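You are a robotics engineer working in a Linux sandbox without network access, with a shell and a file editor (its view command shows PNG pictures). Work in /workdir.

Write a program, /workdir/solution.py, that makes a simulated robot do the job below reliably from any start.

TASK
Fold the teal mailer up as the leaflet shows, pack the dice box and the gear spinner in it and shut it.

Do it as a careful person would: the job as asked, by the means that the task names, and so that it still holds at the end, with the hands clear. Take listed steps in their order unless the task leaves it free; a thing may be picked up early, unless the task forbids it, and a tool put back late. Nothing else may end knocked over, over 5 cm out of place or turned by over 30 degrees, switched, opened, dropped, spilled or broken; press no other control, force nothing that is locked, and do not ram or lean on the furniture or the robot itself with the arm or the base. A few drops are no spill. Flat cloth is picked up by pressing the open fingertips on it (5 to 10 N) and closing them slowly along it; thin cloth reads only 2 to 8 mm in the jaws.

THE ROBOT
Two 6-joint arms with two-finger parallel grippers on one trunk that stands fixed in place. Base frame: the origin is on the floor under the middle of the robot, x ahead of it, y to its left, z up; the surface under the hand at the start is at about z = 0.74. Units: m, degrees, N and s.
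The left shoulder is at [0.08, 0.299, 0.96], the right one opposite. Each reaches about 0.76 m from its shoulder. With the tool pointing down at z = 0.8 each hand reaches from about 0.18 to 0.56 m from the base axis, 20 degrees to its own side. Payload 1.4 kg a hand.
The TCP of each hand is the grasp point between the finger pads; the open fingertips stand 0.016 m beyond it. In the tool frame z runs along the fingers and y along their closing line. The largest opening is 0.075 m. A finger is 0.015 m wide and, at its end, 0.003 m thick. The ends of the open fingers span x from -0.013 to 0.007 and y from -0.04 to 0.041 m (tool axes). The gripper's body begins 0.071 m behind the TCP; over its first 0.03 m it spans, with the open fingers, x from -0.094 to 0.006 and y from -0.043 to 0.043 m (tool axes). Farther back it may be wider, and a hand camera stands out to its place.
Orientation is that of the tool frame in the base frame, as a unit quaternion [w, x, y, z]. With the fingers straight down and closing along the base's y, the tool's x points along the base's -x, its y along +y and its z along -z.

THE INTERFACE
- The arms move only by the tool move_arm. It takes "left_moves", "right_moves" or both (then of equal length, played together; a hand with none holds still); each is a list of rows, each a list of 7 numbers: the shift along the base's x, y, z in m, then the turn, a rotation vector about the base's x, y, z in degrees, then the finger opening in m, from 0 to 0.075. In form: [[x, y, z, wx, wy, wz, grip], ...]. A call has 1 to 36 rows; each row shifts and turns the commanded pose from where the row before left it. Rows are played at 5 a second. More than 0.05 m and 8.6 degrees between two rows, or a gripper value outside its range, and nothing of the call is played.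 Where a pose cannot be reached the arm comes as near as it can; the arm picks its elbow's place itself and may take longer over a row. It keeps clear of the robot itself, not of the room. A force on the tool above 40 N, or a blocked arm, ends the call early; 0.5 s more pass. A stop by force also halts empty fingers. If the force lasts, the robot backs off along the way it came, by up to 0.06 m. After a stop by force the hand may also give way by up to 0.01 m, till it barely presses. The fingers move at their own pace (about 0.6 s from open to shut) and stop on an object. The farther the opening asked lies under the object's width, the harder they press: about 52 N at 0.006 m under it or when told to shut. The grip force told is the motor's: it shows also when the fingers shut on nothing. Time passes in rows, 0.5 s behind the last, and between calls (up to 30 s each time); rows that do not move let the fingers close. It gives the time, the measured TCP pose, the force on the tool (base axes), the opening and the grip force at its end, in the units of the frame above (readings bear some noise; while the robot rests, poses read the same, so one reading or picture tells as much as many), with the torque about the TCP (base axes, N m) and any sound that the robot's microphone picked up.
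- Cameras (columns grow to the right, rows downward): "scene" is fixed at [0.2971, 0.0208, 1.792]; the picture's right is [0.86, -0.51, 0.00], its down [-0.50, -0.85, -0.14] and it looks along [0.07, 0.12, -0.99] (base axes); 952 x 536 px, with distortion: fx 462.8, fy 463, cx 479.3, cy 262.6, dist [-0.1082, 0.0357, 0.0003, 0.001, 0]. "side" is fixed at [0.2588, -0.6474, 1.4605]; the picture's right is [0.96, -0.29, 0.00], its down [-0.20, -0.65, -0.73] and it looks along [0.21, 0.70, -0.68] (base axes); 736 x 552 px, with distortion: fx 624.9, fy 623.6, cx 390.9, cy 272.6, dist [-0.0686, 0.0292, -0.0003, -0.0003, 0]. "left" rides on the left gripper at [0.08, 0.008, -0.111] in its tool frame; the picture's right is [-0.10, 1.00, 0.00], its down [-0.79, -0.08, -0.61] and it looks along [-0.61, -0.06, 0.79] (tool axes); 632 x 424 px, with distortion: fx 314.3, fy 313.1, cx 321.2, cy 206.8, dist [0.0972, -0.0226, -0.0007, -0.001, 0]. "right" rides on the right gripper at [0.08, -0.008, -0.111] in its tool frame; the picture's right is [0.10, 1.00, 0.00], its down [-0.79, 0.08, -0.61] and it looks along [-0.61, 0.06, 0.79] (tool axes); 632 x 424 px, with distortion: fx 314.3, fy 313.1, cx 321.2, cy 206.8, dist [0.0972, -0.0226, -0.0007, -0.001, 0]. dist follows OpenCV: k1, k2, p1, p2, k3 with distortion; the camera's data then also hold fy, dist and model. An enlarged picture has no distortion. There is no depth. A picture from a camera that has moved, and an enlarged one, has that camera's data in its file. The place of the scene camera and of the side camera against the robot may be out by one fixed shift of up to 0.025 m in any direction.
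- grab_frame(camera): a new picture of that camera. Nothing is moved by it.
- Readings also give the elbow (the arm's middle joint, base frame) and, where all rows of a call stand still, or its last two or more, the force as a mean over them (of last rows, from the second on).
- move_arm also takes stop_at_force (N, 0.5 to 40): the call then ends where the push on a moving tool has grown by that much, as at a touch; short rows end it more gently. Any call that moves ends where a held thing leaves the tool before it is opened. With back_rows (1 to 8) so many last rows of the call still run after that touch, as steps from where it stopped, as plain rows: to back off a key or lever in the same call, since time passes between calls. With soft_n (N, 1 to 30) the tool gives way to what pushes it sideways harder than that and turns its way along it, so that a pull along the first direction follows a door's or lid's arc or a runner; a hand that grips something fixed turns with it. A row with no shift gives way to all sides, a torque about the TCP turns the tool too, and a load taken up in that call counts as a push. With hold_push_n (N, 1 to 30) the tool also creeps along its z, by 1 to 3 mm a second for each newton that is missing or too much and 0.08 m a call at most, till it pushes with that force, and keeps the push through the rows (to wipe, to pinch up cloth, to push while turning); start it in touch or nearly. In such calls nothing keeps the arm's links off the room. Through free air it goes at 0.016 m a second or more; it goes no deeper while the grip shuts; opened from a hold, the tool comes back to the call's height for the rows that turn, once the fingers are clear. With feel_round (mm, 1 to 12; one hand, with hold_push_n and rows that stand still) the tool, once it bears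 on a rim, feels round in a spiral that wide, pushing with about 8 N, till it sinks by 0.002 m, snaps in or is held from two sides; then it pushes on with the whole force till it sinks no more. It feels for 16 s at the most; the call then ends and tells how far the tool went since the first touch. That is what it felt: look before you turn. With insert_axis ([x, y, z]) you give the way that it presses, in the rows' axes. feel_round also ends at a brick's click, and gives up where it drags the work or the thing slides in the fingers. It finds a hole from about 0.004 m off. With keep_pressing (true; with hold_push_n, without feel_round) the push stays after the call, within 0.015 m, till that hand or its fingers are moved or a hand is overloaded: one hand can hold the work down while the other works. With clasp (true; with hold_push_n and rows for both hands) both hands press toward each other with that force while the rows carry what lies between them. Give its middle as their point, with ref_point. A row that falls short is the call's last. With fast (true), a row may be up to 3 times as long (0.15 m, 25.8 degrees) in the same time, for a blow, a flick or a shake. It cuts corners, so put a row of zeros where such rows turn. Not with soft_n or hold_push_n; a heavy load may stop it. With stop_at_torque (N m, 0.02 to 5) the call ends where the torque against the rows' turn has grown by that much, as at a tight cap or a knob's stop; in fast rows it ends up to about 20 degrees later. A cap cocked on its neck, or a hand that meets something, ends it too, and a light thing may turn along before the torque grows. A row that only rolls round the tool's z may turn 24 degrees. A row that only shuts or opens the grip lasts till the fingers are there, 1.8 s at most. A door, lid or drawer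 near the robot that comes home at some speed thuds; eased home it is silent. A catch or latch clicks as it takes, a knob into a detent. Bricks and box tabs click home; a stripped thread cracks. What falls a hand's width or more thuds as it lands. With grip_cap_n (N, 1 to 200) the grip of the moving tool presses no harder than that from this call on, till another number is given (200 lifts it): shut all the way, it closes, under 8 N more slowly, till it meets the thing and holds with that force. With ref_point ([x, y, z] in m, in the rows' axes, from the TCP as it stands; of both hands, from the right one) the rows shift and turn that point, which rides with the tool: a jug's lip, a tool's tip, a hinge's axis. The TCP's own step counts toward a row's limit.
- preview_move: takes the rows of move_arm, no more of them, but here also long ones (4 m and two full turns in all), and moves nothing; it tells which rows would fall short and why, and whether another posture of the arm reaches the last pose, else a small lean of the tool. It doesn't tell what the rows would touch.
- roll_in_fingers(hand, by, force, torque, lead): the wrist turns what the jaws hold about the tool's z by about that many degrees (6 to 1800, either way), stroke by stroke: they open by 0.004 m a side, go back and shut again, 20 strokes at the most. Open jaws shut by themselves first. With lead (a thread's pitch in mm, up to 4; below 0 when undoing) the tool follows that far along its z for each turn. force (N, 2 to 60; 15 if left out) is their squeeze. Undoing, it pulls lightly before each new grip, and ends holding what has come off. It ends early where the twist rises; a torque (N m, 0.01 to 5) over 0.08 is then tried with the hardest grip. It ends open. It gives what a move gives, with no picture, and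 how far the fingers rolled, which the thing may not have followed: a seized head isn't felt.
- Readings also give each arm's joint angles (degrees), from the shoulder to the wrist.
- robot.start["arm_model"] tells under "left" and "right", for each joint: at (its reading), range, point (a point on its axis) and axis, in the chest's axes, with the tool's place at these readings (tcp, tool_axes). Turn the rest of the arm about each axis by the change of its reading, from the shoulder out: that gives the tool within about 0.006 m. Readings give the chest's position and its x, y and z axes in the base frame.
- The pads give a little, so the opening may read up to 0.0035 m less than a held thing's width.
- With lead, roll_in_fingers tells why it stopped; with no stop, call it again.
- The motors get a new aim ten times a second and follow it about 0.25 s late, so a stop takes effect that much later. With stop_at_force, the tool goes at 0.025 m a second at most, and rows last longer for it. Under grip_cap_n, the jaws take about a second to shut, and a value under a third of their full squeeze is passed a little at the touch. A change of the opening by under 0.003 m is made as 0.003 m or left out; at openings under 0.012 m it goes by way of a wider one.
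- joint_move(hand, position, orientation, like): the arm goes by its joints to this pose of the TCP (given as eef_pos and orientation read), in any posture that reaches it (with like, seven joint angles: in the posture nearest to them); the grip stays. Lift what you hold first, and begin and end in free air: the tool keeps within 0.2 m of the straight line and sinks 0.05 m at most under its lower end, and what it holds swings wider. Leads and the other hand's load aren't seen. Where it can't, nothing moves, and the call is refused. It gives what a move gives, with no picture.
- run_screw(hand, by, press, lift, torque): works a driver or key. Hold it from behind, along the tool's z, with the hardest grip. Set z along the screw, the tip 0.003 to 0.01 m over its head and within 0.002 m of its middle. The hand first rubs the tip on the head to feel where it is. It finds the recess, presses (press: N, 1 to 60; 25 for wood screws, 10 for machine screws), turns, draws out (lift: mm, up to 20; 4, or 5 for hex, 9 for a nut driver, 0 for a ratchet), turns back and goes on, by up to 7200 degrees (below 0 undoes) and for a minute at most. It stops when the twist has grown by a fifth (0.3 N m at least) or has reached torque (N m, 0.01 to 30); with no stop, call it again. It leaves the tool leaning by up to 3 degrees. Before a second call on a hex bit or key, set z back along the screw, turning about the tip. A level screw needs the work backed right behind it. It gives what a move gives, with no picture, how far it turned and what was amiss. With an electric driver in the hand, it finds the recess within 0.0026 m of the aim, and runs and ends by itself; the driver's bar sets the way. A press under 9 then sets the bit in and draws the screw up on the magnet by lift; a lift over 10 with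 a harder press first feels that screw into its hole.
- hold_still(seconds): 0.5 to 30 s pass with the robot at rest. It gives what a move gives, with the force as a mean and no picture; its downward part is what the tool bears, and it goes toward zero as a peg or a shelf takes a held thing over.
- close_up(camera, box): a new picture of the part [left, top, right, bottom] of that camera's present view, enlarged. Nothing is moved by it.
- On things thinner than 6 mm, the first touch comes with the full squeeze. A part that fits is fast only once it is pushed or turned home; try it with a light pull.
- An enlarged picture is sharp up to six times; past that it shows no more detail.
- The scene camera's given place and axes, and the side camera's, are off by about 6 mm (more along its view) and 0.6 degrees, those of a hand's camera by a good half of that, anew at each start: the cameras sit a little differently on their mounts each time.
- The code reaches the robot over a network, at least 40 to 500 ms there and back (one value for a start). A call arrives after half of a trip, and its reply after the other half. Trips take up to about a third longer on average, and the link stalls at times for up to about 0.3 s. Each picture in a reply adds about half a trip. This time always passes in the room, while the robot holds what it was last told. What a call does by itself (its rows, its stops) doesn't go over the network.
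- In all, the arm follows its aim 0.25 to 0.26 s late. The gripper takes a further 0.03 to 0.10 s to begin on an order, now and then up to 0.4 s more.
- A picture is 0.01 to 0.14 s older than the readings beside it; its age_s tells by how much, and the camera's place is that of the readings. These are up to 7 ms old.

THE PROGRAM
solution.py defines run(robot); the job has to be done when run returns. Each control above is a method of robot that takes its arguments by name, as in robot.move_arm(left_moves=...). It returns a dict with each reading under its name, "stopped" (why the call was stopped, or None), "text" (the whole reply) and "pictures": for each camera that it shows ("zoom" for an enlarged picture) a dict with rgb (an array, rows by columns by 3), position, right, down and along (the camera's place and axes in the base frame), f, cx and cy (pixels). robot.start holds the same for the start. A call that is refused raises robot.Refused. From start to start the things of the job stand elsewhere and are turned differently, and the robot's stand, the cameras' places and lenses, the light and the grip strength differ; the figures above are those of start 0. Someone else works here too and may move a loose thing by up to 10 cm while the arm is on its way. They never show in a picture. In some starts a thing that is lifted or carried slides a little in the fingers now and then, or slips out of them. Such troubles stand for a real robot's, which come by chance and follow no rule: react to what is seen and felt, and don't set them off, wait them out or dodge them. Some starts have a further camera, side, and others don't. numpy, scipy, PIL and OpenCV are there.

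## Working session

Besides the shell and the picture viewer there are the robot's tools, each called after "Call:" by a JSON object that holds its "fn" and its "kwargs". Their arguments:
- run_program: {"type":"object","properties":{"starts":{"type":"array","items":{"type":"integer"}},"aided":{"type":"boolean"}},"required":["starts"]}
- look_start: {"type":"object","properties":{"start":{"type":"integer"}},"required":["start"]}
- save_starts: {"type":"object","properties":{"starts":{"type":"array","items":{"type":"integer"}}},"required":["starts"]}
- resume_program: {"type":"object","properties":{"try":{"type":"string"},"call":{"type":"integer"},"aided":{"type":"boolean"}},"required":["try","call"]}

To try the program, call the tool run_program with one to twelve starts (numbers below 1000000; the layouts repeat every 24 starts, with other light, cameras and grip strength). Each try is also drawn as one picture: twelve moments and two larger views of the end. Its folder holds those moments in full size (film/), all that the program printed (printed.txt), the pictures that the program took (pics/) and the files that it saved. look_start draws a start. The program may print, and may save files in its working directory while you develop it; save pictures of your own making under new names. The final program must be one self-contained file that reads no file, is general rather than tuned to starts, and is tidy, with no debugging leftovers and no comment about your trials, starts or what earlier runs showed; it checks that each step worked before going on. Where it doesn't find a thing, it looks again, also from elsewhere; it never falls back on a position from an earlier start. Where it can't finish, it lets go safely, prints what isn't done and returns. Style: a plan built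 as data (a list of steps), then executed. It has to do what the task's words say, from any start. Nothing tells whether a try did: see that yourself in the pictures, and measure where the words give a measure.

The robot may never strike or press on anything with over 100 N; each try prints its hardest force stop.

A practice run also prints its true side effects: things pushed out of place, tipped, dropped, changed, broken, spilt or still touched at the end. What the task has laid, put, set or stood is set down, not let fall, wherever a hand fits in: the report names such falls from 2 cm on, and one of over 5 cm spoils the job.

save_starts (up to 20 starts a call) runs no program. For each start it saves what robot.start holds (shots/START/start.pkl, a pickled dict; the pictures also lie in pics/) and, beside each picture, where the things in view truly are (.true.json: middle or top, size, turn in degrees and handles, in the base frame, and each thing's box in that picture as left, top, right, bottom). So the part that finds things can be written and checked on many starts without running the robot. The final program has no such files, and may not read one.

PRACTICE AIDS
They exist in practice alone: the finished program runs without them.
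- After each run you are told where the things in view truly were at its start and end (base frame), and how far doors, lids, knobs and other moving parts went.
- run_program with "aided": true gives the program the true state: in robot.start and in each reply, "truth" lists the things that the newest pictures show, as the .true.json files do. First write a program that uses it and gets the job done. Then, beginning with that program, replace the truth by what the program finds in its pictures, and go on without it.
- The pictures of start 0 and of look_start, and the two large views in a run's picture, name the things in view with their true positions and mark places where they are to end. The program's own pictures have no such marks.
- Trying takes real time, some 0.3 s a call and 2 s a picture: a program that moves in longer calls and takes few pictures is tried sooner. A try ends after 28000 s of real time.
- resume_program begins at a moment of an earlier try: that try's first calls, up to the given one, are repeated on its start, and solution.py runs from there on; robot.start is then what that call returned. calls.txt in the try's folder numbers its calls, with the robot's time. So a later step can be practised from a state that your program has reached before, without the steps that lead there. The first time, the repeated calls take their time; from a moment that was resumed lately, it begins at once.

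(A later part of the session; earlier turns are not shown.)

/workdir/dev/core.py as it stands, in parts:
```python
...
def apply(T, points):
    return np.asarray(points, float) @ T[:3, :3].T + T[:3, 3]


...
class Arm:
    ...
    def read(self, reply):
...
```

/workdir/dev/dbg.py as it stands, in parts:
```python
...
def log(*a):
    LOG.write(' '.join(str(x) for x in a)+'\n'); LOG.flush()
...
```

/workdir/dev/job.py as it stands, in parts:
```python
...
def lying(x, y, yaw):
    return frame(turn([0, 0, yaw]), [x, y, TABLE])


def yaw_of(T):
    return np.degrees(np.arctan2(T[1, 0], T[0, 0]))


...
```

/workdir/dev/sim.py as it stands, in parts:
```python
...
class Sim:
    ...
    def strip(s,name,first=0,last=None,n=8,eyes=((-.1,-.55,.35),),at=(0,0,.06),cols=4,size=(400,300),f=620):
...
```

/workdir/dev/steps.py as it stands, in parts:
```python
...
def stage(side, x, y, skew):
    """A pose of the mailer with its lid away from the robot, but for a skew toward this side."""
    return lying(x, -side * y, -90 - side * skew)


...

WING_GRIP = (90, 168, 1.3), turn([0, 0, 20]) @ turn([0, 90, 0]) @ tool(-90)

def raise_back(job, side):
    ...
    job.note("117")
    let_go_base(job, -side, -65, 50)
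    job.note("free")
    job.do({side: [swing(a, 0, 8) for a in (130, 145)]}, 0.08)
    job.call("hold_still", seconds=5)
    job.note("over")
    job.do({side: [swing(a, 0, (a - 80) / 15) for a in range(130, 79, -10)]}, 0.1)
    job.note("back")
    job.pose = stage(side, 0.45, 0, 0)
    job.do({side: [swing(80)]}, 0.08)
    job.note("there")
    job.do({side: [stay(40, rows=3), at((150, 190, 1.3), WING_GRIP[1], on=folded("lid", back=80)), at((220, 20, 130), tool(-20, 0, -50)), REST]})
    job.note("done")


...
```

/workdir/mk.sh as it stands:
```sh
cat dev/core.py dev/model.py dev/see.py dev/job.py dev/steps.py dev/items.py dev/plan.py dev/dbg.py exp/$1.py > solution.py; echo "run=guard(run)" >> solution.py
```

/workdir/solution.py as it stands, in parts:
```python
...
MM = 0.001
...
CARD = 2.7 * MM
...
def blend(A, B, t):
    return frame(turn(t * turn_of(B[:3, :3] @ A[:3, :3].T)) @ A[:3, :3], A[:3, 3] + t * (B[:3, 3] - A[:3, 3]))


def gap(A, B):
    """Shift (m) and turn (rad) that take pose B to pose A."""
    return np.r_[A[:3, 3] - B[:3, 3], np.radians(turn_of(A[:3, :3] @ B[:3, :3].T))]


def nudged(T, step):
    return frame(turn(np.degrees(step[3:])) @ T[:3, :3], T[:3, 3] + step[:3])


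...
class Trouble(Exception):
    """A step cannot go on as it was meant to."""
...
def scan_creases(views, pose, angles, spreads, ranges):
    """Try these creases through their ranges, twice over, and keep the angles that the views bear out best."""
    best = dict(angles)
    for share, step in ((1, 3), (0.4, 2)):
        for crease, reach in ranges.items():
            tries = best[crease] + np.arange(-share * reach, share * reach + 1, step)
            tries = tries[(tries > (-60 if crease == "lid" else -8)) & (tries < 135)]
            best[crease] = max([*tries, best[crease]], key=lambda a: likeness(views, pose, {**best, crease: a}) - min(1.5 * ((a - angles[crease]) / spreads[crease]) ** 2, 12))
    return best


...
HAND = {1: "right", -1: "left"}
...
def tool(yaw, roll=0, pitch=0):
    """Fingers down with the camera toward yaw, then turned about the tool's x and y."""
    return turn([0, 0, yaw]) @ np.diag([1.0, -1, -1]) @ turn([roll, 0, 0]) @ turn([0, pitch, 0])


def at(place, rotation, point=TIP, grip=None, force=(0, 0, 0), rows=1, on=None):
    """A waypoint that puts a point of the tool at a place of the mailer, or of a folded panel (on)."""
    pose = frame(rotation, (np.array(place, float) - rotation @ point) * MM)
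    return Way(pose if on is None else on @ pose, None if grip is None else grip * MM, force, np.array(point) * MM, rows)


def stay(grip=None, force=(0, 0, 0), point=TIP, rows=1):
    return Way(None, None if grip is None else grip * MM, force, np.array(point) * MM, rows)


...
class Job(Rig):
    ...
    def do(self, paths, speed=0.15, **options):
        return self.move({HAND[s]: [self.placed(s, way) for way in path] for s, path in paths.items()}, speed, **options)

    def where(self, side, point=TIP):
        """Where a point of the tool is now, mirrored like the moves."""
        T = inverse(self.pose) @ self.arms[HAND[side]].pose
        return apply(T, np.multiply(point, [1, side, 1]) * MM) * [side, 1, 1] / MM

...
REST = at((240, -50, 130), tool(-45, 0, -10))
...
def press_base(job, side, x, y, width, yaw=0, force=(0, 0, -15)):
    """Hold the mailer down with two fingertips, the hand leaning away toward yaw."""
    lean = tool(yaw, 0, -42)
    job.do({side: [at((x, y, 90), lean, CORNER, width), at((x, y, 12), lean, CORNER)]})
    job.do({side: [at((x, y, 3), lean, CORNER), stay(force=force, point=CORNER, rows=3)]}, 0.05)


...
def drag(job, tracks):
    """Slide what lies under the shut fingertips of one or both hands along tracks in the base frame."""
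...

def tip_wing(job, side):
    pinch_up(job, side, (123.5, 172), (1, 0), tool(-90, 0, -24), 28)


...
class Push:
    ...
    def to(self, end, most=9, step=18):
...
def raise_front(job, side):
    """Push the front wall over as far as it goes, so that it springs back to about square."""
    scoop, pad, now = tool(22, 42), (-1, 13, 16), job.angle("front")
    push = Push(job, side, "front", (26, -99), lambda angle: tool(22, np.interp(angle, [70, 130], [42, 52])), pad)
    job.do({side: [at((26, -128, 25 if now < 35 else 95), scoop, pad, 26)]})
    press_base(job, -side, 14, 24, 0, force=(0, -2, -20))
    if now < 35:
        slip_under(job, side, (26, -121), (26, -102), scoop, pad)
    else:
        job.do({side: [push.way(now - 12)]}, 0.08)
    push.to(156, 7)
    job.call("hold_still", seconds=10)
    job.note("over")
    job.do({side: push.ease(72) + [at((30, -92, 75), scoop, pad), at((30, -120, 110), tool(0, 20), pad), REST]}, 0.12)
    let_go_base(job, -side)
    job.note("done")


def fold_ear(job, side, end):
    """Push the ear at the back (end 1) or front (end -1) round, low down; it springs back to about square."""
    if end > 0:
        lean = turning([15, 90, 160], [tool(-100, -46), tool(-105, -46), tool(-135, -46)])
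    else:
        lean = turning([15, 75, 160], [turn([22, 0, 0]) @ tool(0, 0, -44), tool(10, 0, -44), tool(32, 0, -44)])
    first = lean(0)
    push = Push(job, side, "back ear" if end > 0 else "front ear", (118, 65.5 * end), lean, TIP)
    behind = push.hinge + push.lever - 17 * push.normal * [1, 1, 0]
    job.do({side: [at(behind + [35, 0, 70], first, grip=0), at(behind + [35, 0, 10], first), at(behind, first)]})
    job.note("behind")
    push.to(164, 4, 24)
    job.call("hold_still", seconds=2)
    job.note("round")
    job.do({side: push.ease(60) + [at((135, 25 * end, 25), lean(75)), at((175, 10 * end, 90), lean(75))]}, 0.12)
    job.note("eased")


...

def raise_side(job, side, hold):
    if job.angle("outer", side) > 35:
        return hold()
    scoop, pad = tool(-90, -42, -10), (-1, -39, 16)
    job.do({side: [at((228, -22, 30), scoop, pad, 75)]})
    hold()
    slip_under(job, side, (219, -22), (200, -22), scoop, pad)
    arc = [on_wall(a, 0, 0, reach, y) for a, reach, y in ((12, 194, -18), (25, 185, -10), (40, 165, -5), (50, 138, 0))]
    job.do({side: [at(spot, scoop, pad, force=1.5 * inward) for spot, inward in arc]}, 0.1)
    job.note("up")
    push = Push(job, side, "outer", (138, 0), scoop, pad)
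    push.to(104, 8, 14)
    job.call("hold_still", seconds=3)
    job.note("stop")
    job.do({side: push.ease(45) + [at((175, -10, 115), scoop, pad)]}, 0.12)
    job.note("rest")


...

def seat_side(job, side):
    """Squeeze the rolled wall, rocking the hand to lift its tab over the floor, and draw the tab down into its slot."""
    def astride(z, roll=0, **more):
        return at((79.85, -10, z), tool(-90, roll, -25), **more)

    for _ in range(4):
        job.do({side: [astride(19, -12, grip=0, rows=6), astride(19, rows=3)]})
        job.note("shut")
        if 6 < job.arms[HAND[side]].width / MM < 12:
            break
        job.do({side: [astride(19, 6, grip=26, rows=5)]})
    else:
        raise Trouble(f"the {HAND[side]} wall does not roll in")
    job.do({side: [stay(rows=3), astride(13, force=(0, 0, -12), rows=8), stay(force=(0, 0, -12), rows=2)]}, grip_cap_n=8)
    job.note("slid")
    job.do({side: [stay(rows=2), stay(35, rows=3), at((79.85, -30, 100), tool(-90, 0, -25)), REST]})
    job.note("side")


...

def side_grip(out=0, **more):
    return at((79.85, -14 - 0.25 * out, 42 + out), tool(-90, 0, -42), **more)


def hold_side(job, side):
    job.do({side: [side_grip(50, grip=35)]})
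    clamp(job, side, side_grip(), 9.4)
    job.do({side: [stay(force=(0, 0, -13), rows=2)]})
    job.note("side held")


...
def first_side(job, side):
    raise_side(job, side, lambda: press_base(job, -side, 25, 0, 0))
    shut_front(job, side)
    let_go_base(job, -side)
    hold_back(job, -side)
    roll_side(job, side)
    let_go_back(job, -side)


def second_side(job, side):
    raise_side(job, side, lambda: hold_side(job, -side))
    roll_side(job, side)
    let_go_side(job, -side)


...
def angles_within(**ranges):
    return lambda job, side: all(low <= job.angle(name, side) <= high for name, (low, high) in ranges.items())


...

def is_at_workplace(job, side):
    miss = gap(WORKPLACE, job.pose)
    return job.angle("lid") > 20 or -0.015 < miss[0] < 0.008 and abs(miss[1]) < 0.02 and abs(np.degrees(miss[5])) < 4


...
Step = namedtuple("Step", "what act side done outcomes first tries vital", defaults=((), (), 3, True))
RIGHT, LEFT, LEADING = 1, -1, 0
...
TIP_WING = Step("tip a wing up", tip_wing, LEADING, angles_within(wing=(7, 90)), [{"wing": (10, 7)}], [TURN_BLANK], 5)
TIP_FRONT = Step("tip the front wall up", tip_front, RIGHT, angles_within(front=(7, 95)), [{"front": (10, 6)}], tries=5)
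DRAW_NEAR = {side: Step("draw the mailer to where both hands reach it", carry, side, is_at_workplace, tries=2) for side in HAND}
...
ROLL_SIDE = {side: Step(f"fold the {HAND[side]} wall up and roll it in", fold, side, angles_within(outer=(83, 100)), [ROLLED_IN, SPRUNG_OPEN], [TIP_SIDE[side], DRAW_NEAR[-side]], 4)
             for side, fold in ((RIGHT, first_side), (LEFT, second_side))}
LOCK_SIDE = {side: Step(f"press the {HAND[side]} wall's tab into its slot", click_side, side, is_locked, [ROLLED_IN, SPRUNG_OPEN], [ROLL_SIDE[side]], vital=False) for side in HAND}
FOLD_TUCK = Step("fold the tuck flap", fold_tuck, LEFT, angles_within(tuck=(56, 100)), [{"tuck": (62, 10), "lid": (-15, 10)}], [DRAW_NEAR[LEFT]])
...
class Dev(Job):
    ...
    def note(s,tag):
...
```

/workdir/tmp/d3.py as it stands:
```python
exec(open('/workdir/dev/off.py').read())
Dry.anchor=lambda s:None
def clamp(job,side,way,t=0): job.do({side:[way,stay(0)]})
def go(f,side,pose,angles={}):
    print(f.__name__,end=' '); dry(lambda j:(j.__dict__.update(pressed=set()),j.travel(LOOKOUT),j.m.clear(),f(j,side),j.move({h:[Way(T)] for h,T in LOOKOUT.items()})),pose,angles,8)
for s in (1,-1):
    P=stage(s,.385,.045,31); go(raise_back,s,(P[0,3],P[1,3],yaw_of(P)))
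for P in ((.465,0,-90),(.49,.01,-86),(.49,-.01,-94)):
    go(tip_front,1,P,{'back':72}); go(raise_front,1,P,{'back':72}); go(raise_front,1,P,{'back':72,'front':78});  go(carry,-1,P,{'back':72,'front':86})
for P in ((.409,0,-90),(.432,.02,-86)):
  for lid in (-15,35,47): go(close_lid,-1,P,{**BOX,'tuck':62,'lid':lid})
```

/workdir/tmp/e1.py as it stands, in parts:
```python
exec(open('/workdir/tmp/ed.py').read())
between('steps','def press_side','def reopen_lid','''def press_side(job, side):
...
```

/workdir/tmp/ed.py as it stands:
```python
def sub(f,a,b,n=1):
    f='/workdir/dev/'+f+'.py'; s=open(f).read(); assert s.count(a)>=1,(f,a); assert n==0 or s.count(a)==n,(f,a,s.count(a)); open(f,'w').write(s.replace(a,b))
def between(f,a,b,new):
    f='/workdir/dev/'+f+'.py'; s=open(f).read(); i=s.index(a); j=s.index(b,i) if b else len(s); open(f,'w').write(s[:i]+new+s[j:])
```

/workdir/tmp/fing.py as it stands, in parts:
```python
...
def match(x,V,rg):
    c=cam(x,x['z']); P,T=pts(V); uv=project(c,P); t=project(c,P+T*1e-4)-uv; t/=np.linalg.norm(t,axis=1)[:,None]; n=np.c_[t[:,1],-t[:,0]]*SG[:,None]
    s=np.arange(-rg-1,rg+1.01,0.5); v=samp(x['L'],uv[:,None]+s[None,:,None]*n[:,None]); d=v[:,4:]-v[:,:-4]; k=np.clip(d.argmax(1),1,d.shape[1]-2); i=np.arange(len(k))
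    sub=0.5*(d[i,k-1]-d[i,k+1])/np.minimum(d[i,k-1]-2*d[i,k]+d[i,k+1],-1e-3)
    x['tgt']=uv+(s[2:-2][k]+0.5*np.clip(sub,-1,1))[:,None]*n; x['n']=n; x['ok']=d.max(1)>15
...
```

```bash
cd /workdir; cat > tmp/d5.py <<'E'
exec(open('/workdir/tmp/d3.py').read().split('for s in')[0])
for x in (.45,.465,.48):
  for y in (-.04,0):
    for yaw in (-110,-90,-70):
        P=lying(x,y,yaw); print((x,y,yaw),'spot x',apply(P,[.026,-.121,0])[0].round(3),apply(P,[.03,-.116,0])[0].round(3))
        go(tip_front,1,(x,y,yaw),{'back':72}); go(raise_front,1,(x,y,yaw),{'back':72})
E
python3 tmp/d5.py 2>&1 | cut -c1-170; grep -n "def dry" -A22 dev/off.py | cut -c1-220
```

```text
(0.45, -0.04, -110) spot x 0.327 0.331
tip_front (0.45, -0.04, -110)  
raise_front (0.45, -0.04, -110) apart:-15>over/L.link2~R.wrist4 
(0.45, -0.04, -90) spot x 0.329 0.334
tip_front (0.45, -0.04, -90)  
raise_front (0.45, -0.04, -90) apart:16>under [  26.  -102.     4.2]/L.plate~R.p2 
(0.45, -0.04, -70) spot x 0.345 0.351
tip_front (0.45, -0.04, -70) r4:1>0 OUT after 0: the right hand cannot reach [ 0.398 -0.092  0.799]
raise_front (0.45, -0.04, -70)  
(0.45, 0, -110) spot x 0.327 0.331
tip_front (0.45, 0, -110)  
raise_front (0.45, 0, -110) apart:-31>over/L.link2~R.wrist4 
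(0.45, 0, -90) spot x 0.329 0.334
tip_front (0.45, 0, -90)  
raise_front (0.45, 0, -90) apart:8>under [  26.  -102.     4.2]/L.plate~R.m2 
(0.45, 0, -70) spot x 0.345 0.351
tip_front (0.45, 0, -70)  OUT after 0: the right hand cannot reach [ 0.401 -0.051  0.773]
raise_front (0.45, 0, -70) apart:23>under [  26.  -102.     4.2]/L.plate~R.m2 
(0.465, -0.04, -110) spot x 0.342 0.346
tip_front (0.465, -0.04, -110)  
raise_front (0.465, -0.04, -110) apart:-3>over/L.link2~R.wrist4 
(0.465, -0.04, -90) spot x 0.344 0.349
tip_front (0.465, -0.04, -90)  
raise_front (0.465, -0.04, -90) apart:17>under [  26.  -102.     4.2]/L.plate~R.p2 
(0.465, -0.04, -70) spot x 0.36 0.366
tip_front (0.465, -0.04, -70)  OUT after 0: the right hand cannot reach [ 0.416 -0.091  0.773]
raise_front (0.465, -0.04, -70)  
(0.465, 0, -110) spot x 0.342 0.346
tip_front (0.465, 0, -110)  
raise_front (0.465, 0, -110) apart:-27>over/L.link2~R.wrist4 
(0.465, 0, -90) spot x 0.344 0.349
tip_front (0.465, 0, -90) r4:7>0 
raise_front (0.465, 0, -90) apart:11>under [  26.  -102.     4.2]/L.plate~R.m2 
(0.465, 0, -70) spot x 0.36 0.366
tip_front (0.465, 0, -70)  OUT after 0: the right hand cannot reach [ 0.416 -0.051  0.773]
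raise_front (0.465, 0, -70) apart:24>under [  26.  -102.     4.2]/L.plate~R.m2 
(0.48, -0.04, -110) spot x 0.357 0.361
tip_front (0.48, -0.04, -110)  
raise_front (0.48, -0.04, -110) apart:9>under [  26.  -102.     4.2]/L.plate~R.p1 l4:6>0 
(0.48, -0.04, -90) spot x 0.359 0.364
tip_front (0.48, -0.04, -90) r4:5>0 
raise_front (0.48, -0.04, -90) apart:17>under [  26.  -102.     4.2]/L.plate~R.p2 
(0.48, -0.04, -70) spot x 0.375 0.381
tip_front (0.48, -0.04, -70)  OUT after 0: the right hand cannot reach [ 0.431 -0.091  0.773]
raise_front (0.48, -0.04, -70)  
(0.48, 0, -110) spot x 0.357 0.361
tip_front (0.48, 0, -110)  
raise_front (0.48, 0, -110) apart:-18>over/L.link2~R.wrist4 
(0.48, 0, -90) spot x 0.359 0.364
tip_front (0.48, 0, -90) r4:-0>0 
raise_front (0.48, 0, -90) apart:13>under [  26.  -102.     4.2]/L.plate~R.p2 
(0.48, 0, -70) spot x 0.375 0.381
tip_front (0.48, 0, -70) r4:6>0 OUT after 0: the right hand cannot reach [ 0.431 -0.051  0.773]
raise_front (0.48, 0, -70) apart:26>under [  26.  -102.     4.2]/L.plate~R.m2 
58:def dry(f,pose,angles={},lim=15):
59-    j=Dry(pose,angles)
60-    try: f(j); e=''
61-    except Trouble as x: e=f'OUT after {j.tag}: {x}'
62-    print(pose,' '.join(f'{k}:{v:.0f}>{t}' for k,(v,t) in j.m.items() if v<(30 if k in('body','apart') else lim)),e)
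63-_G={}
64-def apart(qL,wL,qR,wR):
65-    "least distance (mm) between the two arms' hulls"
66-    if not _G:
67-        s=Sim(); _G.update(s=s,L=[s.m.geom(n).id for n in s.meshes if n[:2]=='L.'],R=[s.m.geom(n).id for n in s.meshes if n[:2]=='R.'])
68-    s=_G['s']; d=s.d
69-    for h,q,w in(('left',qL,wL),('right',qR,wR)): d.qpos[s.qa[h]]=q; d.qpos[s.fa[h]]=w/2
70-    mujoco.mj_kinematics(s.m,d); best=(99,'')
71-    for a in _G['L']:
72-        for b in _G['R']:
73-            if np.linalg.norm(d.geom_xpos[a]-d.geom_xpos[b])-s.m.geom_rbound[a]-s.m.geom_rbound[b]<best[0]/1000:
74-                x=mujoco.mj_geomDistance(s.m,d,a,b,.099,None)*1000
75-                if x<best[0] and x!=0: best=(x,s.m.geom(a).name+'~'+s.m.geom(b).name)
76-    return best
77-def _track(cls):
78-    old_rows,old_play=cls.rows_to,cls.play
79-    def rows_to(s,arm,q,grip):
80-        r=old_rows(s,arm,q,grip); s.__dict__.setdefault('tr',{}).setdefault(arm.side,[]).extend([(q.copy(),grip)]*len(r)); return r
```

```bash
cd /workdir; cat > tmp/e.py <<'E'
exec(open('tmp/ed.py').read())
sub('steps','    job.pose = stage(side, 0.45, 0, 0)\n','    job.pose = FRONT_PLACE\n')
sub('steps','''WING_GRIP = (90''','''FRONT_PLACE = stage(1, 0.483, 0.055, 6)  # the front wall lies well inside the table's edge
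WING_GRIP = (90''')
E
python3 tmp/e.py; cat > tmp/d5.py <<'E'
exec(open('/workdir/tmp/d3.py').read().split('for s in')[0])
for Q in ((.483,-.055,-96),(.483,-.08,-96),(.483,-.08,-100),(.475,-.06,-94)):
    FRONT_PLACE=lying(*Q); print('==',Q,apply(FRONT_PLACE,[.026,-.121,0])[0].round(3))
    for s in (1,-1):
        P=stage(s,.385,.045,31); go(raise_back,s,(P[0,3],P[1,3],yaw_of(P)))
    for d in ((0,0,0),(.008,.01,3),(-.005,.01,-3)):
        R=tuple(np.round(np.add(Q,d),3).tolist())
        go(tip_front,1,R,{'back':72}); go(raise_front,1,R,{'back':72});  go(carry,-1,R,{'back':72,'front':86})
E
python3 tmp/d5.py 2>&1 | cut -c1-170 | sed 's/np.float64//g'
```

```text
== (0.483, -0.055, -96) 0.36
raise_back ((0.385), (-0.045), (-121.0)) r4:1>there 
raise_back ((0.385), (0.045), (-59.00000000000001))  OUT after there: the left hand cannot reach [0.572 0.082 0.875]
tip_front (0.483, -0.055, -96.0)  
raise_front (0.483, -0.055, -96.0) apart:18>under [  26.  -102.     4.2]/L.plate~R.p2 
carry (0.483, -0.055, -96.0)  
tip_front (0.491, -0.045, -93.0) r4:5>0 
raise_front (0.491, -0.045, -93.0) apart:18>under [  26.  -102.     4.2]/L.plate~R.p2 
carry (0.491, -0.045, -93.0)  
tip_front (0.478, -0.045, -99.0)  
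raise_front (0.478, -0.045, -99.0) apart:14>under [  26.  -102.     4.2]/L.plate~R.p1 
carry (0.478, -0.045, -99.0)  
== (0.483, -0.08, -96) 0.36
raise_back ((0.385), (-0.045), (-121.0)) r4:0>there OUT after there: the right hand cannot reach [ 0.542 -0.252  0.882]
raise_back ((0.385), (0.045), (-59.00000000000001))  OUT after there: the left hand cannot reach [0.572 0.057 0.875]
tip_front (0.483, -0.08, -96.0)  
raise_front (0.483, -0.08, -96.0) apart:21>under [  26.  -102.     4.2]/L.plate~R.p2 
carry (0.483, -0.08, -96.0)  
tip_front (0.491, -0.07, -93.0) r4:6>0 
raise_front (0.491, -0.07, -93.0) apart:22>under [  26.  -102.     4.2]/L.plate~R.p2 
carry (0.491, -0.07, -93.0)  
tip_front (0.478, -0.07, -99.0)  
raise_front (0.478, -0.07, -99.0) apart:18>under [  26.  -102.     4.2]/L.plate~R.p2 
carry (0.478, -0.07, -99.0)  
== (0.483, -0.08, -100) 0.359
raise_back ((0.385), (-0.045), (-121.0)) r4:8>there 
raise_back ((0.385), (0.045), (-59.00000000000001))  OUT after back: the left hand cannot reach [0.573 0.011 0.861]
tip_front (0.483, -0.08, -100.0)  
raise_front (0.483, -0.08, -100.0) apart:20>under [  26.  -102.     4.2]/L.plate~R.p1 
carry (0.483, -0.08, -100.0)  
tip_front (0.491, -0.07, -97.0)  
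raise_front (0.491, -0.07, -97.0) apart:21>under [  26.  -102.     4.2]/L.plate~R.p2 
carry (0.491, -0.07, -97.0)  
tip_front (0.478, -0.07, -103.0)  
raise_front (0.478, -0.07, -103.0) apart:15>under [  26.  -102.     4.2]/L.plate~R.p1 
carry (0.478, -0.07, -103.0)  
== (0.475, -0.06, -94) 0.352
raise_back ((0.385), (-0.045), (-121.0)) r4:3>there OUT after there: the right hand cannot reach [ 0.54  -0.23   0.882]
raise_back ((0.385), (0.045), (-59.00000000000001)) l4:1>there 
tip_front (0.475, -0.06, -94.0)  
raise_front (0.475, -0.06, -94.0) apart:18>under [  26.  -102.     4.2]/L.plate~R.p2 
carry (0.475, -0.06, -94.0)  
tip_front (0.483, -0.05, -91.0) r4:6>0 
raise_front (0.483, -0.05, -91.0) apart:18>under [  26.  -102.     4.2]/L.plate~R.p2 
carry (0.483, -0.05, -91.0)  
tip_front (0.47, -0.05, -97.0)  
raise_front (0.47, -0.05, -97.0) apart:15>under [  26.  -102.     4.2]/L.plate~R.p2 
carry (0.47, -0.05, -97.0)  
```

```bash
cd /workdir; grep -n "== " runs/068_start20/log.txt | sed -n 12,24p | cut -c1-100; grep -A22 "== fold the left wall up" runs/068_start20/log.txt | head -0; awk '/== tip the left wall/{p=1} p&&NF' runs/068_start20/log.txt | head -32 | cut -c1-170
```

```text
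55:[196] == fold the front wall up
66:[222] == draw the mailer to where both hands reach it
70:[230] == fold the left ears in
86:[260] == fold the right ears in
102:[289] == tip the right wall up
104:[298] == tip the right wall up
106:[307] == fold the right wall up and roll it in
145:[346] == press the right wall's tab into its slot
149:[353] == tip the left wall up
151:[362] == fold the left wall up and roll it in
187:[397] == press the left wall's tab into its slot
191:[404] == press the left wall's tab into its slot
195:[411] == press the left wall's tab into its slot
[353] == tip the left wall up
[362] 656s SEE 423,-6,-87 li=8 rt=95(-7) ri=84(+8)
[362] == fold the left wall up and roll it in
[366] 672s side held: ri=86 li=8 | d-2,-1,0[(1, 0)] R(79,-12,44) F(1,-2,19) w9 L(201,-23,54) F(1,0,1) w75
[368] 674s table at -0.3:  | d-1,-1,0[(1, 0)] L(191,-25,26) F(0,2,4) w75
[369] 675s under [204.9 -23.5   0.1]:  | d-1,-1,0[(1, 0)] L(176,-23,26) F(-1,1,-1) w75
[370] 678s up: li=11 lt=2 lo=50 | d-1,-1,0 L(99,1,75) F(-8,-4,7) w75
62>69 f2.0 r65; 83>87 f1.1 r66; 101>91 f1.0 r65; 104>92 f2.5 r65; 104>93 f4.3 r65; 104>96 f6.0 r65; 104>98 f7.2 r66; 104>100 f8.0 r66; 
[379] 690s stop: lt=11 lo=91 lfe=107 lbe=108 | d8,4,-2[(1, 0)] R(85,-11,43) F(2,-2,17) w9 L(45,6,93) F(-12,-3,6) w75
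[380] 692s rest: lt=1 | d8,4,-2[(1, 0)] L(147,-10,143) F(0,1,0) w75
[382] 696s again: lt=6 li=15 lfe=94 lbe=92 | d8,4,-2[(1, 0)] L(96,-12,72) F(-2,-1,0) w75
[383] 697s bent: lt=40 li=28 | d8,4,-2[(1, 0)] L(75,-10,55) F(-1,-1,3) w75
[384] 698s rolled175: lt=66 li=26 | d8,4,-2[(1, 0)] L(67,-11,51) F(-1,0,1) w59
[385] 700s rolled193: lt=91 li=24 | d8,4,-2[(1, 0)] L(64,-11,43) F(-1,-2,2) w55
[386] 701s rolled213: lfe=91 lt=98 lo=89 li=35 lbe=91 | d8,4,-2[(1, 0)] L(65,-10,36) F(0,-1,2) w47
[387] 702s rolled230: li=52 | d8,4,-2[(1, 0)] L(68,-9,29) F(0,-1,2) w38
[388] 703s rolled245: lfe=90 li=62 lbe=90 | d8,4,-2[(1, 0)] L(69,-9,24) F(0,-2,3) w28
[389] 704s rolled260: li=73 lt=91 | d6,4,-2[(1, 0)]
[390] 706s shut: li=110 lo=90 lt=70 | d4,5,-1[(1, 0)] R(83,-8,43) F(1,0,14) w9 L(77,-10,24) F(-1,-2,3) w8
[391] 710s slid:  | d4,5,-1[(1, 0)] L(71,-7,25) F(1,1,18) w8 [[449.0, -23.0], [-465.0, 4.0]]
[392] 713s side: li=108 | d4,5,-1[(1, 0)]
[397] 719s SEE 429,-9,-88 lo=90 lt=70(+18) li=109(-17) rt=94(-5) ri=86(+6)
[397] == press the left wall's tab into its slot
[399] 743s pressed: rt=94 | d1,-1,0[(1, 0)] L(72,-12,63) F(2,-1,23) w0
[404] 748s SEE 429,-9,-88 lt=70(+18) li=109(-17) rt=94(-5) ri=86(+7)
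[404] == press the left wall's tab into its slot
[406] 767s pressed:  | d0,0,0[(1, 0)]
[411] 772s SEE 429,-9,-88 lt=70(+18) li=108(-16) rt=94(-5) ri=86(+7)
[411] == press the left wall's tab into its slot
[413] 790s pressed: li=108 | d0,0,0[(1, 0)]
[418] 795s SEE 429,-8,-88 lt=70(+18) li=108(-16) rt=94(-5) ri=86(+7)
== TROUBLE not done: press the left wall's tab into its slot
```

```bash
cd /workdir; cat > tmp/seat.py <<'E'
import glob,re,sys
for d in sorted(sum((glob.glob(f'runs/{n}_*') for n in sys.argv[1:]),[])):
    st={}; out=''; L=[l.strip() for l in open(d+'/log.txt') if l.strip()]; s='r'
    for l in L:
        if '== fold the left wall up' in l: s='l'; out+='\n     L'
        if '== fold the right wall up' in l: s='r'; out+='\n     R'
        if '== pack' in l: break
        for k,v in re.findall(r'\b(\w+)=(-?\d+)',l): st[k]=int(v)
        if 'click' in l and '!!' in l: out+=' CLICK'
        m=re.match(r'\[\d+\] \d+s (shut|slid|pressed):',l)
        if m and out:
            p=re.search(s.upper()+r'\((-?\d+),(-?\d+),(-?\d+)\)',l); w=re.findall(r'w(\d+)',l)
            out+=f" {m[1]} {st.get(s+'o')}/{st.get(s+'t')}/{st.get(s+'i')}"+(f"@{p[1]},{p[3]}" if p else '')
    print(d[5:],out)
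E
python3 tmp/seat.py 059 062 064 068
```

```text
059_start1 
     R
     R shut 90/75/105@84,25 CLICK slid 90/80/100@85,14 pressed 90/83/96@74,59
     L shut 90/72/108@77,26 CLICK slid 90/81/99@75,16 pressed 90/95/84@71,63
059_start2 
     R shut 90/74/107@85,23 CLICK slid 90/81/100@85,11 pressed 90/86/93@75,61
     L shut 90/71/109@73,28 CLICK slid 90/81/100@70,17 pressed 90/92/88@72,62
059_start3 
     R shut 90/74/106@83,24 CLICK slid 90/80/100@82,14 pressed 90/80/100@76,37
     L shut 90/70/110@75,25 CLICK slid 90/80/100@74,16 pressed 90/91/88@73,63
059_start4 
     R shut 90/76/104@84,25 CLICK slid 90/82/99@83,8 pressed 90/91/88@73,63
     L shut 90/70/110@70,27 CLICK slid 90/82/99@66,12 pressed 90/94/86@69,65
059_start5 
     R shut 90/72/108@82,26 CLICK slid 90/82/99@81,18 pressed 90/88/91@74,61
     L shut 90/70/110@74,26 CLICK slid 90/81/99@68,22 pressed 90/95/84@70,64
059_start6 
     R shut 90/75/106@84,24 slid 90/75/106@82,22 CLICK pressed 90/81/98@73,59
     L shut 90/70/110@76,26 CLICK slid 90/81/99@74,17 pressed 90/91/88@74,63
062_start10 
     R shut 90/76/105@86,22 CLICK slid 90/81/99@83,7 pressed 90/86/94@71,62
     L shut 90/70/111@74,27 CLICK slid 90/83/98@72,10 pressed 90/94/85@71,65
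062_start11 
     R shut 90/75/105@82,26 slid 90/77/103@83,18 pressed 90/79/100@71,63 pressed 90/79/100@70,63 CLICK pressed 90/80/99
     L shut 90/70/110@76,26 CLICK slid 90/82/99@78,20 pressed 90/95/84@72,61
062_start12 
     R
     R shut 90/74/106@84,24 slid 90/74/106@84,22 CLICK pressed 90/84/95@71,62
     L shut 90/70/110@74,26 CLICK slid 90/81/99@73,17 pressed 90/95/84@71,61
062_start7 
     R
     R shut 90/77/103@86,24 CLICK slid 90/82/98@87,6 pressed 90/83/96@74,61
     L shut 90/71/109@76,27 CLICK slid 90/84/97@75,10 pressed 90/94/86@73,63
062_start8 
     R shut 90/75/105@85,20 CLICK slid 90/82/99@85,4 pressed 90/93/86@72,61
     L shut 90/73/107@75,27 CLICK slid 90/81/100@71,20 pressed 90/89/91@70,63
062_start9 
     R shut 90/77/104@83,22 CLICK slid 90/83/98@85,6 pressed 90/89/91@72,61
     L shut 90/70/110@76,26 CLICK slid 90/82/99@74,23 pressed 90/95/84@72,62
064_start13 
     R shut 90/74/106@83,25 CLICK slid 90/81/100@81,23 pressed 90/95/84@70,60
     L shut 90/70/110@77,26 CLICK slid 90/81/99@74,22 pressed 90/95/84@74,62
064_start14 
064_start15 
     R shut 90/68/112@85,24 slid 90/68/112@85,6
     R shut 66/30/87@69,64 shut 66/26/92@58,63 shut 59/24/95@49,64 shut 57/22/97
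     R shut 91/-2/120@67,62 shut 91/59/120@83,23 slid 91/61/119@83,14
     R
064_start16 
     R shut 90/75/105@86,23 CLICK slid 90/81/100@83,9 pressed 90/95/84@72,59
     L shut 90/73/107@76,27 CLICK slid 90/82/99@74,17 pressed 90/95/84@73,64
064_start17 
     R shut 90/56/123@81,25 slid 90/54/123@78,13
     R shut 87/17/95@43,60 shut 88/14/97@40,58 shut 88/13/98 shut 87/13/100
     R shut 90/56/123@77,28 slid 90/53/123@75,17
     R shut 90/56/123@75,28 slid 90/53/122@73,21
064_start18 
     R shut 90/75/106@85,24 CLICK slid 90/80/100@84,12 pressed 90/95/84@70,61
     L shut 89/70/110@77,25 CLICK slid 89/81/99@75,15 pressed 90/95/84@73,63
068_start14 
     R shut 90/73/107@83,22 CLICK slid 90/82/98@82,12 pressed 90/95/84@74,61
     L shut 90/70/110@75,27 CLICK slid 90/82/99@75,19 pressed 90/95/84@71,62
068_start15 
     R shut 90/73/107@82,24 CLICK slid 90/82/98@84,4 pressed 90/94/85@75,58 pressed 90/94/85@73,59
     L shut 90/71/109@79,24 CLICK slid 90/80/100@80,13 pressed 90/95/84@74,57 pressed 90/95/84 pressed 90/95/84
068_start17 
     R shut 89/71/109@84,25 slid 89/71/109 pressed 90/71/108@75,65 pressed 90/70/108@73,65 pressed 90/70/108
     L shut 90/72/108@79,25 slid 90/72/108@75,23 CLICK pressed 90/95/84@69,61 pressed 90/95/84@72,61 pressed 90/95/84@70,61
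068_start19 
068_start20 
     R shut 90/73/107@82,23 CLICK slid 90/82/99@82,11 pressed 90/95/84@72,63
     L shut 90/70/110@77,24 slid 90/70/110@71,25 pressed 90/70/109@72,63 pressed 90/70/109 pressed 90/70/108
068_start21 
```

```bash
cd /workdir; cat > tmp/e.py <<'E'
exec(open('tmp/ed.py').read())
sub('steps','    job.pose = FRONT_PLACE\n','    job.pose = stage(side, 0.45, 0, 0)\n')
sub('steps','''FRONT_PLACE = stage(1, 0.483, 0.055, 6)  # the front wall lies well inside the table's edge
WING_GRIP = (90''','WING_GRIP = (90')
sub('steps','''def tip_wing(job, side):''','''CLEAR_OF_EDGE = stage(1, 0.483, 0.055, 6)


def move_out(job, side):
    """Slide the mailer to where its flat front wall lies well inside the table's edge."""
    target = nudged(job.pose, 1.15 * gap(CLEAR_OF_EDGE, job.pose))
    drag(job, {s: [apply(blend(job.pose, target, t), [0.1 * s, -0.01, CARD]) for t in np.linspace(0, 1, 7)] for s in HAND})
    job.pose = CLEAR_OF_EDGE


def tip_wing(job, side):''')
sub('steps','push.to(156, 7)','push.to(144, 7)')
sub('steps','push.hinge + push.lever - 17 * push.normal * [1, 1, 0]','push.hinge + push.lever - (17 if end > 0 else 28) * push.normal * [1, 1, 0]')
sub('see','(-60 if crease == "lid" else -8)','(-60 if crease == "lid" or "front ear" in crease else -8)')
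sub('steps','def raise_side(job, side, hold):','def raise_side(job, side, hold, most):')
sub('steps','push.to(104, 8, 14)','push.to(104, most, 14)')
sub('steps','lambda: press_base(job, -side, 25, 0, 0))','lambda: press_base(job, -side, 25, 0, 0), 8)')
sub('steps','lambda: hold_side(job, -side))','lambda: hold_side(job, -side), 3.5)')
between('steps','def seat_side','def side_grip','''def wall_grip(z, roll=0, **more):
    return at((79.85, -10, z), tool(-90, roll, -25), **more)


def seat_side(job, side):
    """Squeeze the rolled wall, rocking the hand to lift its tab over the floor, and draw the tab down into its slot."""
    clicks = job.clicks
    for _ in range(4):
        job.do({side: [wall_grip(19, -12, grip=0, rows=6), wall_grip(19, rows=3)]})
        job.note("shut")
        if 6 < job.arms[HAND[side]].width / MM < 12:
            break
        job.do({side: [wall_grip(19, 6, grip=26, rows=5)]})
    else:
        raise Trouble(f"the {HAND[side]} wall does not roll in")
    for force, squeeze in ((12, 8), (17, 8), (22, 11)):
        job.do({side: [stay(rows=3), wall_grip(13, force=(0, 0, -force), rows=8), stay(force=(0, 0, -force), rows=2)]}, grip_cap_n=squeeze)
        job.note("slid")
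        if job.clicks > clicks or job.where(side)[2] < 10:
            break
    job.do({side: [stay(rows=2), stay(35, rows=3), at((79.85, -30, 100), tool(-90, 0, -25)), REST]}, grip_cap_n=200)
    job.note("side")


def click_side(job, side):
    """Press on the inner edge of the wall's top, which drives the tab into its slot and levels the top."""
    if HAND[side] in job.pressed:
        job.do({side: [at((79.85, -30, 100), tool(-90, 0, -25), grip=35), wall_grip(19)]})
        seat_side(job, side)
    lean = tool(0, 10, 6)
    job.do({side: [at((76, -25, 100), lean, grip=0), at((76, -10, 72), lean)]})
    job.do({side: [at((76, -10, 61), lean), stay(force=(0, 0, -20), rows=6)]}, 0.05)
    job.note("pressed")
    if job.where(side)[2] > 52:
        job.pressed.add(HAND[side])
    job.do({side: [stay(rows=3), at((76, -20, 100), lean), REST]})


''')
sub('plan','''def is_at_workplace''','''def is_clear_of_edge(job, side):
    miss = gap(CLEAR_OF_EDGE, job.pose)
    return abs(miss[0]) < 0.009 and abs(miss[1]) < 0.02 and abs(np.degrees(miss[5])) < 4


def is_at_workplace''')
sub('plan','''TIP_FRONT = Step("tip the front wall up", tip_front, RIGHT, angles_within(front=(7, 95)), [{"front": (10, 6)}], tries=5)''','''MOVE_OUT = Step("slide the mailer clear of the table's edge", move_out, RIGHT, is_clear_of_edge)
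TIP_FRONT = Step("tip the front wall up", tip_front, RIGHT, angles_within(front=(7, 95)), [{"front": (10, 6)}], [MOVE_OUT], 5)''')
sub('plan','[ROLL_SIDE[side]], vital=False)','[ROLL_SIDE[side]], 4, False)')
E
python3 tmp/e.py; cat > tmp/d5.py <<'E'
exec(open('/workdir/tmp/d3.py').read().split('for s in')[0])
for R in ((.445,0,-90),(.455,.01,-86),(.47,-.05,-99),(.495,-.06,-92)): go(move_out,1,R,{'back':72})
E
python3 tmp/d5.py 2>&1 | cut -c1-170; sh mk.sh g1; grep -n "grip_cap" solution.py | cut -c1-150
```

```text
move_out (0.445, 0, -90)  
move_out (0.455, 0.01, -86)  
move_out (0.47, -0.05, -99)  
move_out (0.495, -0.06, -92)  
467:            self.move({side: [Way(T, 0.075)] for side, T in poses.items()}, 0.3, grip_cap_n=200)
469:            self.move({side: [Way(None, 0.075)] for side in poses}, grip_cap_n=200)
879:    job.do({side: [stay(45, (0, 0, -19), middle, 5)]}, grip_cap_n=12)
1218:        job.do({side: [stay(rows=3), wall_grip(13, force=(0, 0, -force), rows=8), stay(force=(0, 0, -force), rows=2)]}, grip_cap_n=squeeze)
1222:    job.do({side: [stay(rows=2), stay(35, rows=3), at((79.85, -30, 100), tool(-90, 0, -25)), REST]}, grip_cap_n=200)
1591:            job.move({arm.side: [stay(0, rows=2)]}, grip_cap_n=15)
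```

```bash
cd /workdir; sh mk.sh g1; python3 -m py_compile solution.py && grep -c "move_out" solution.py; ls runs | tail -3; cp -r dev dev_bak9
```

```text
2
068_start19
068_start20
068_start21
```

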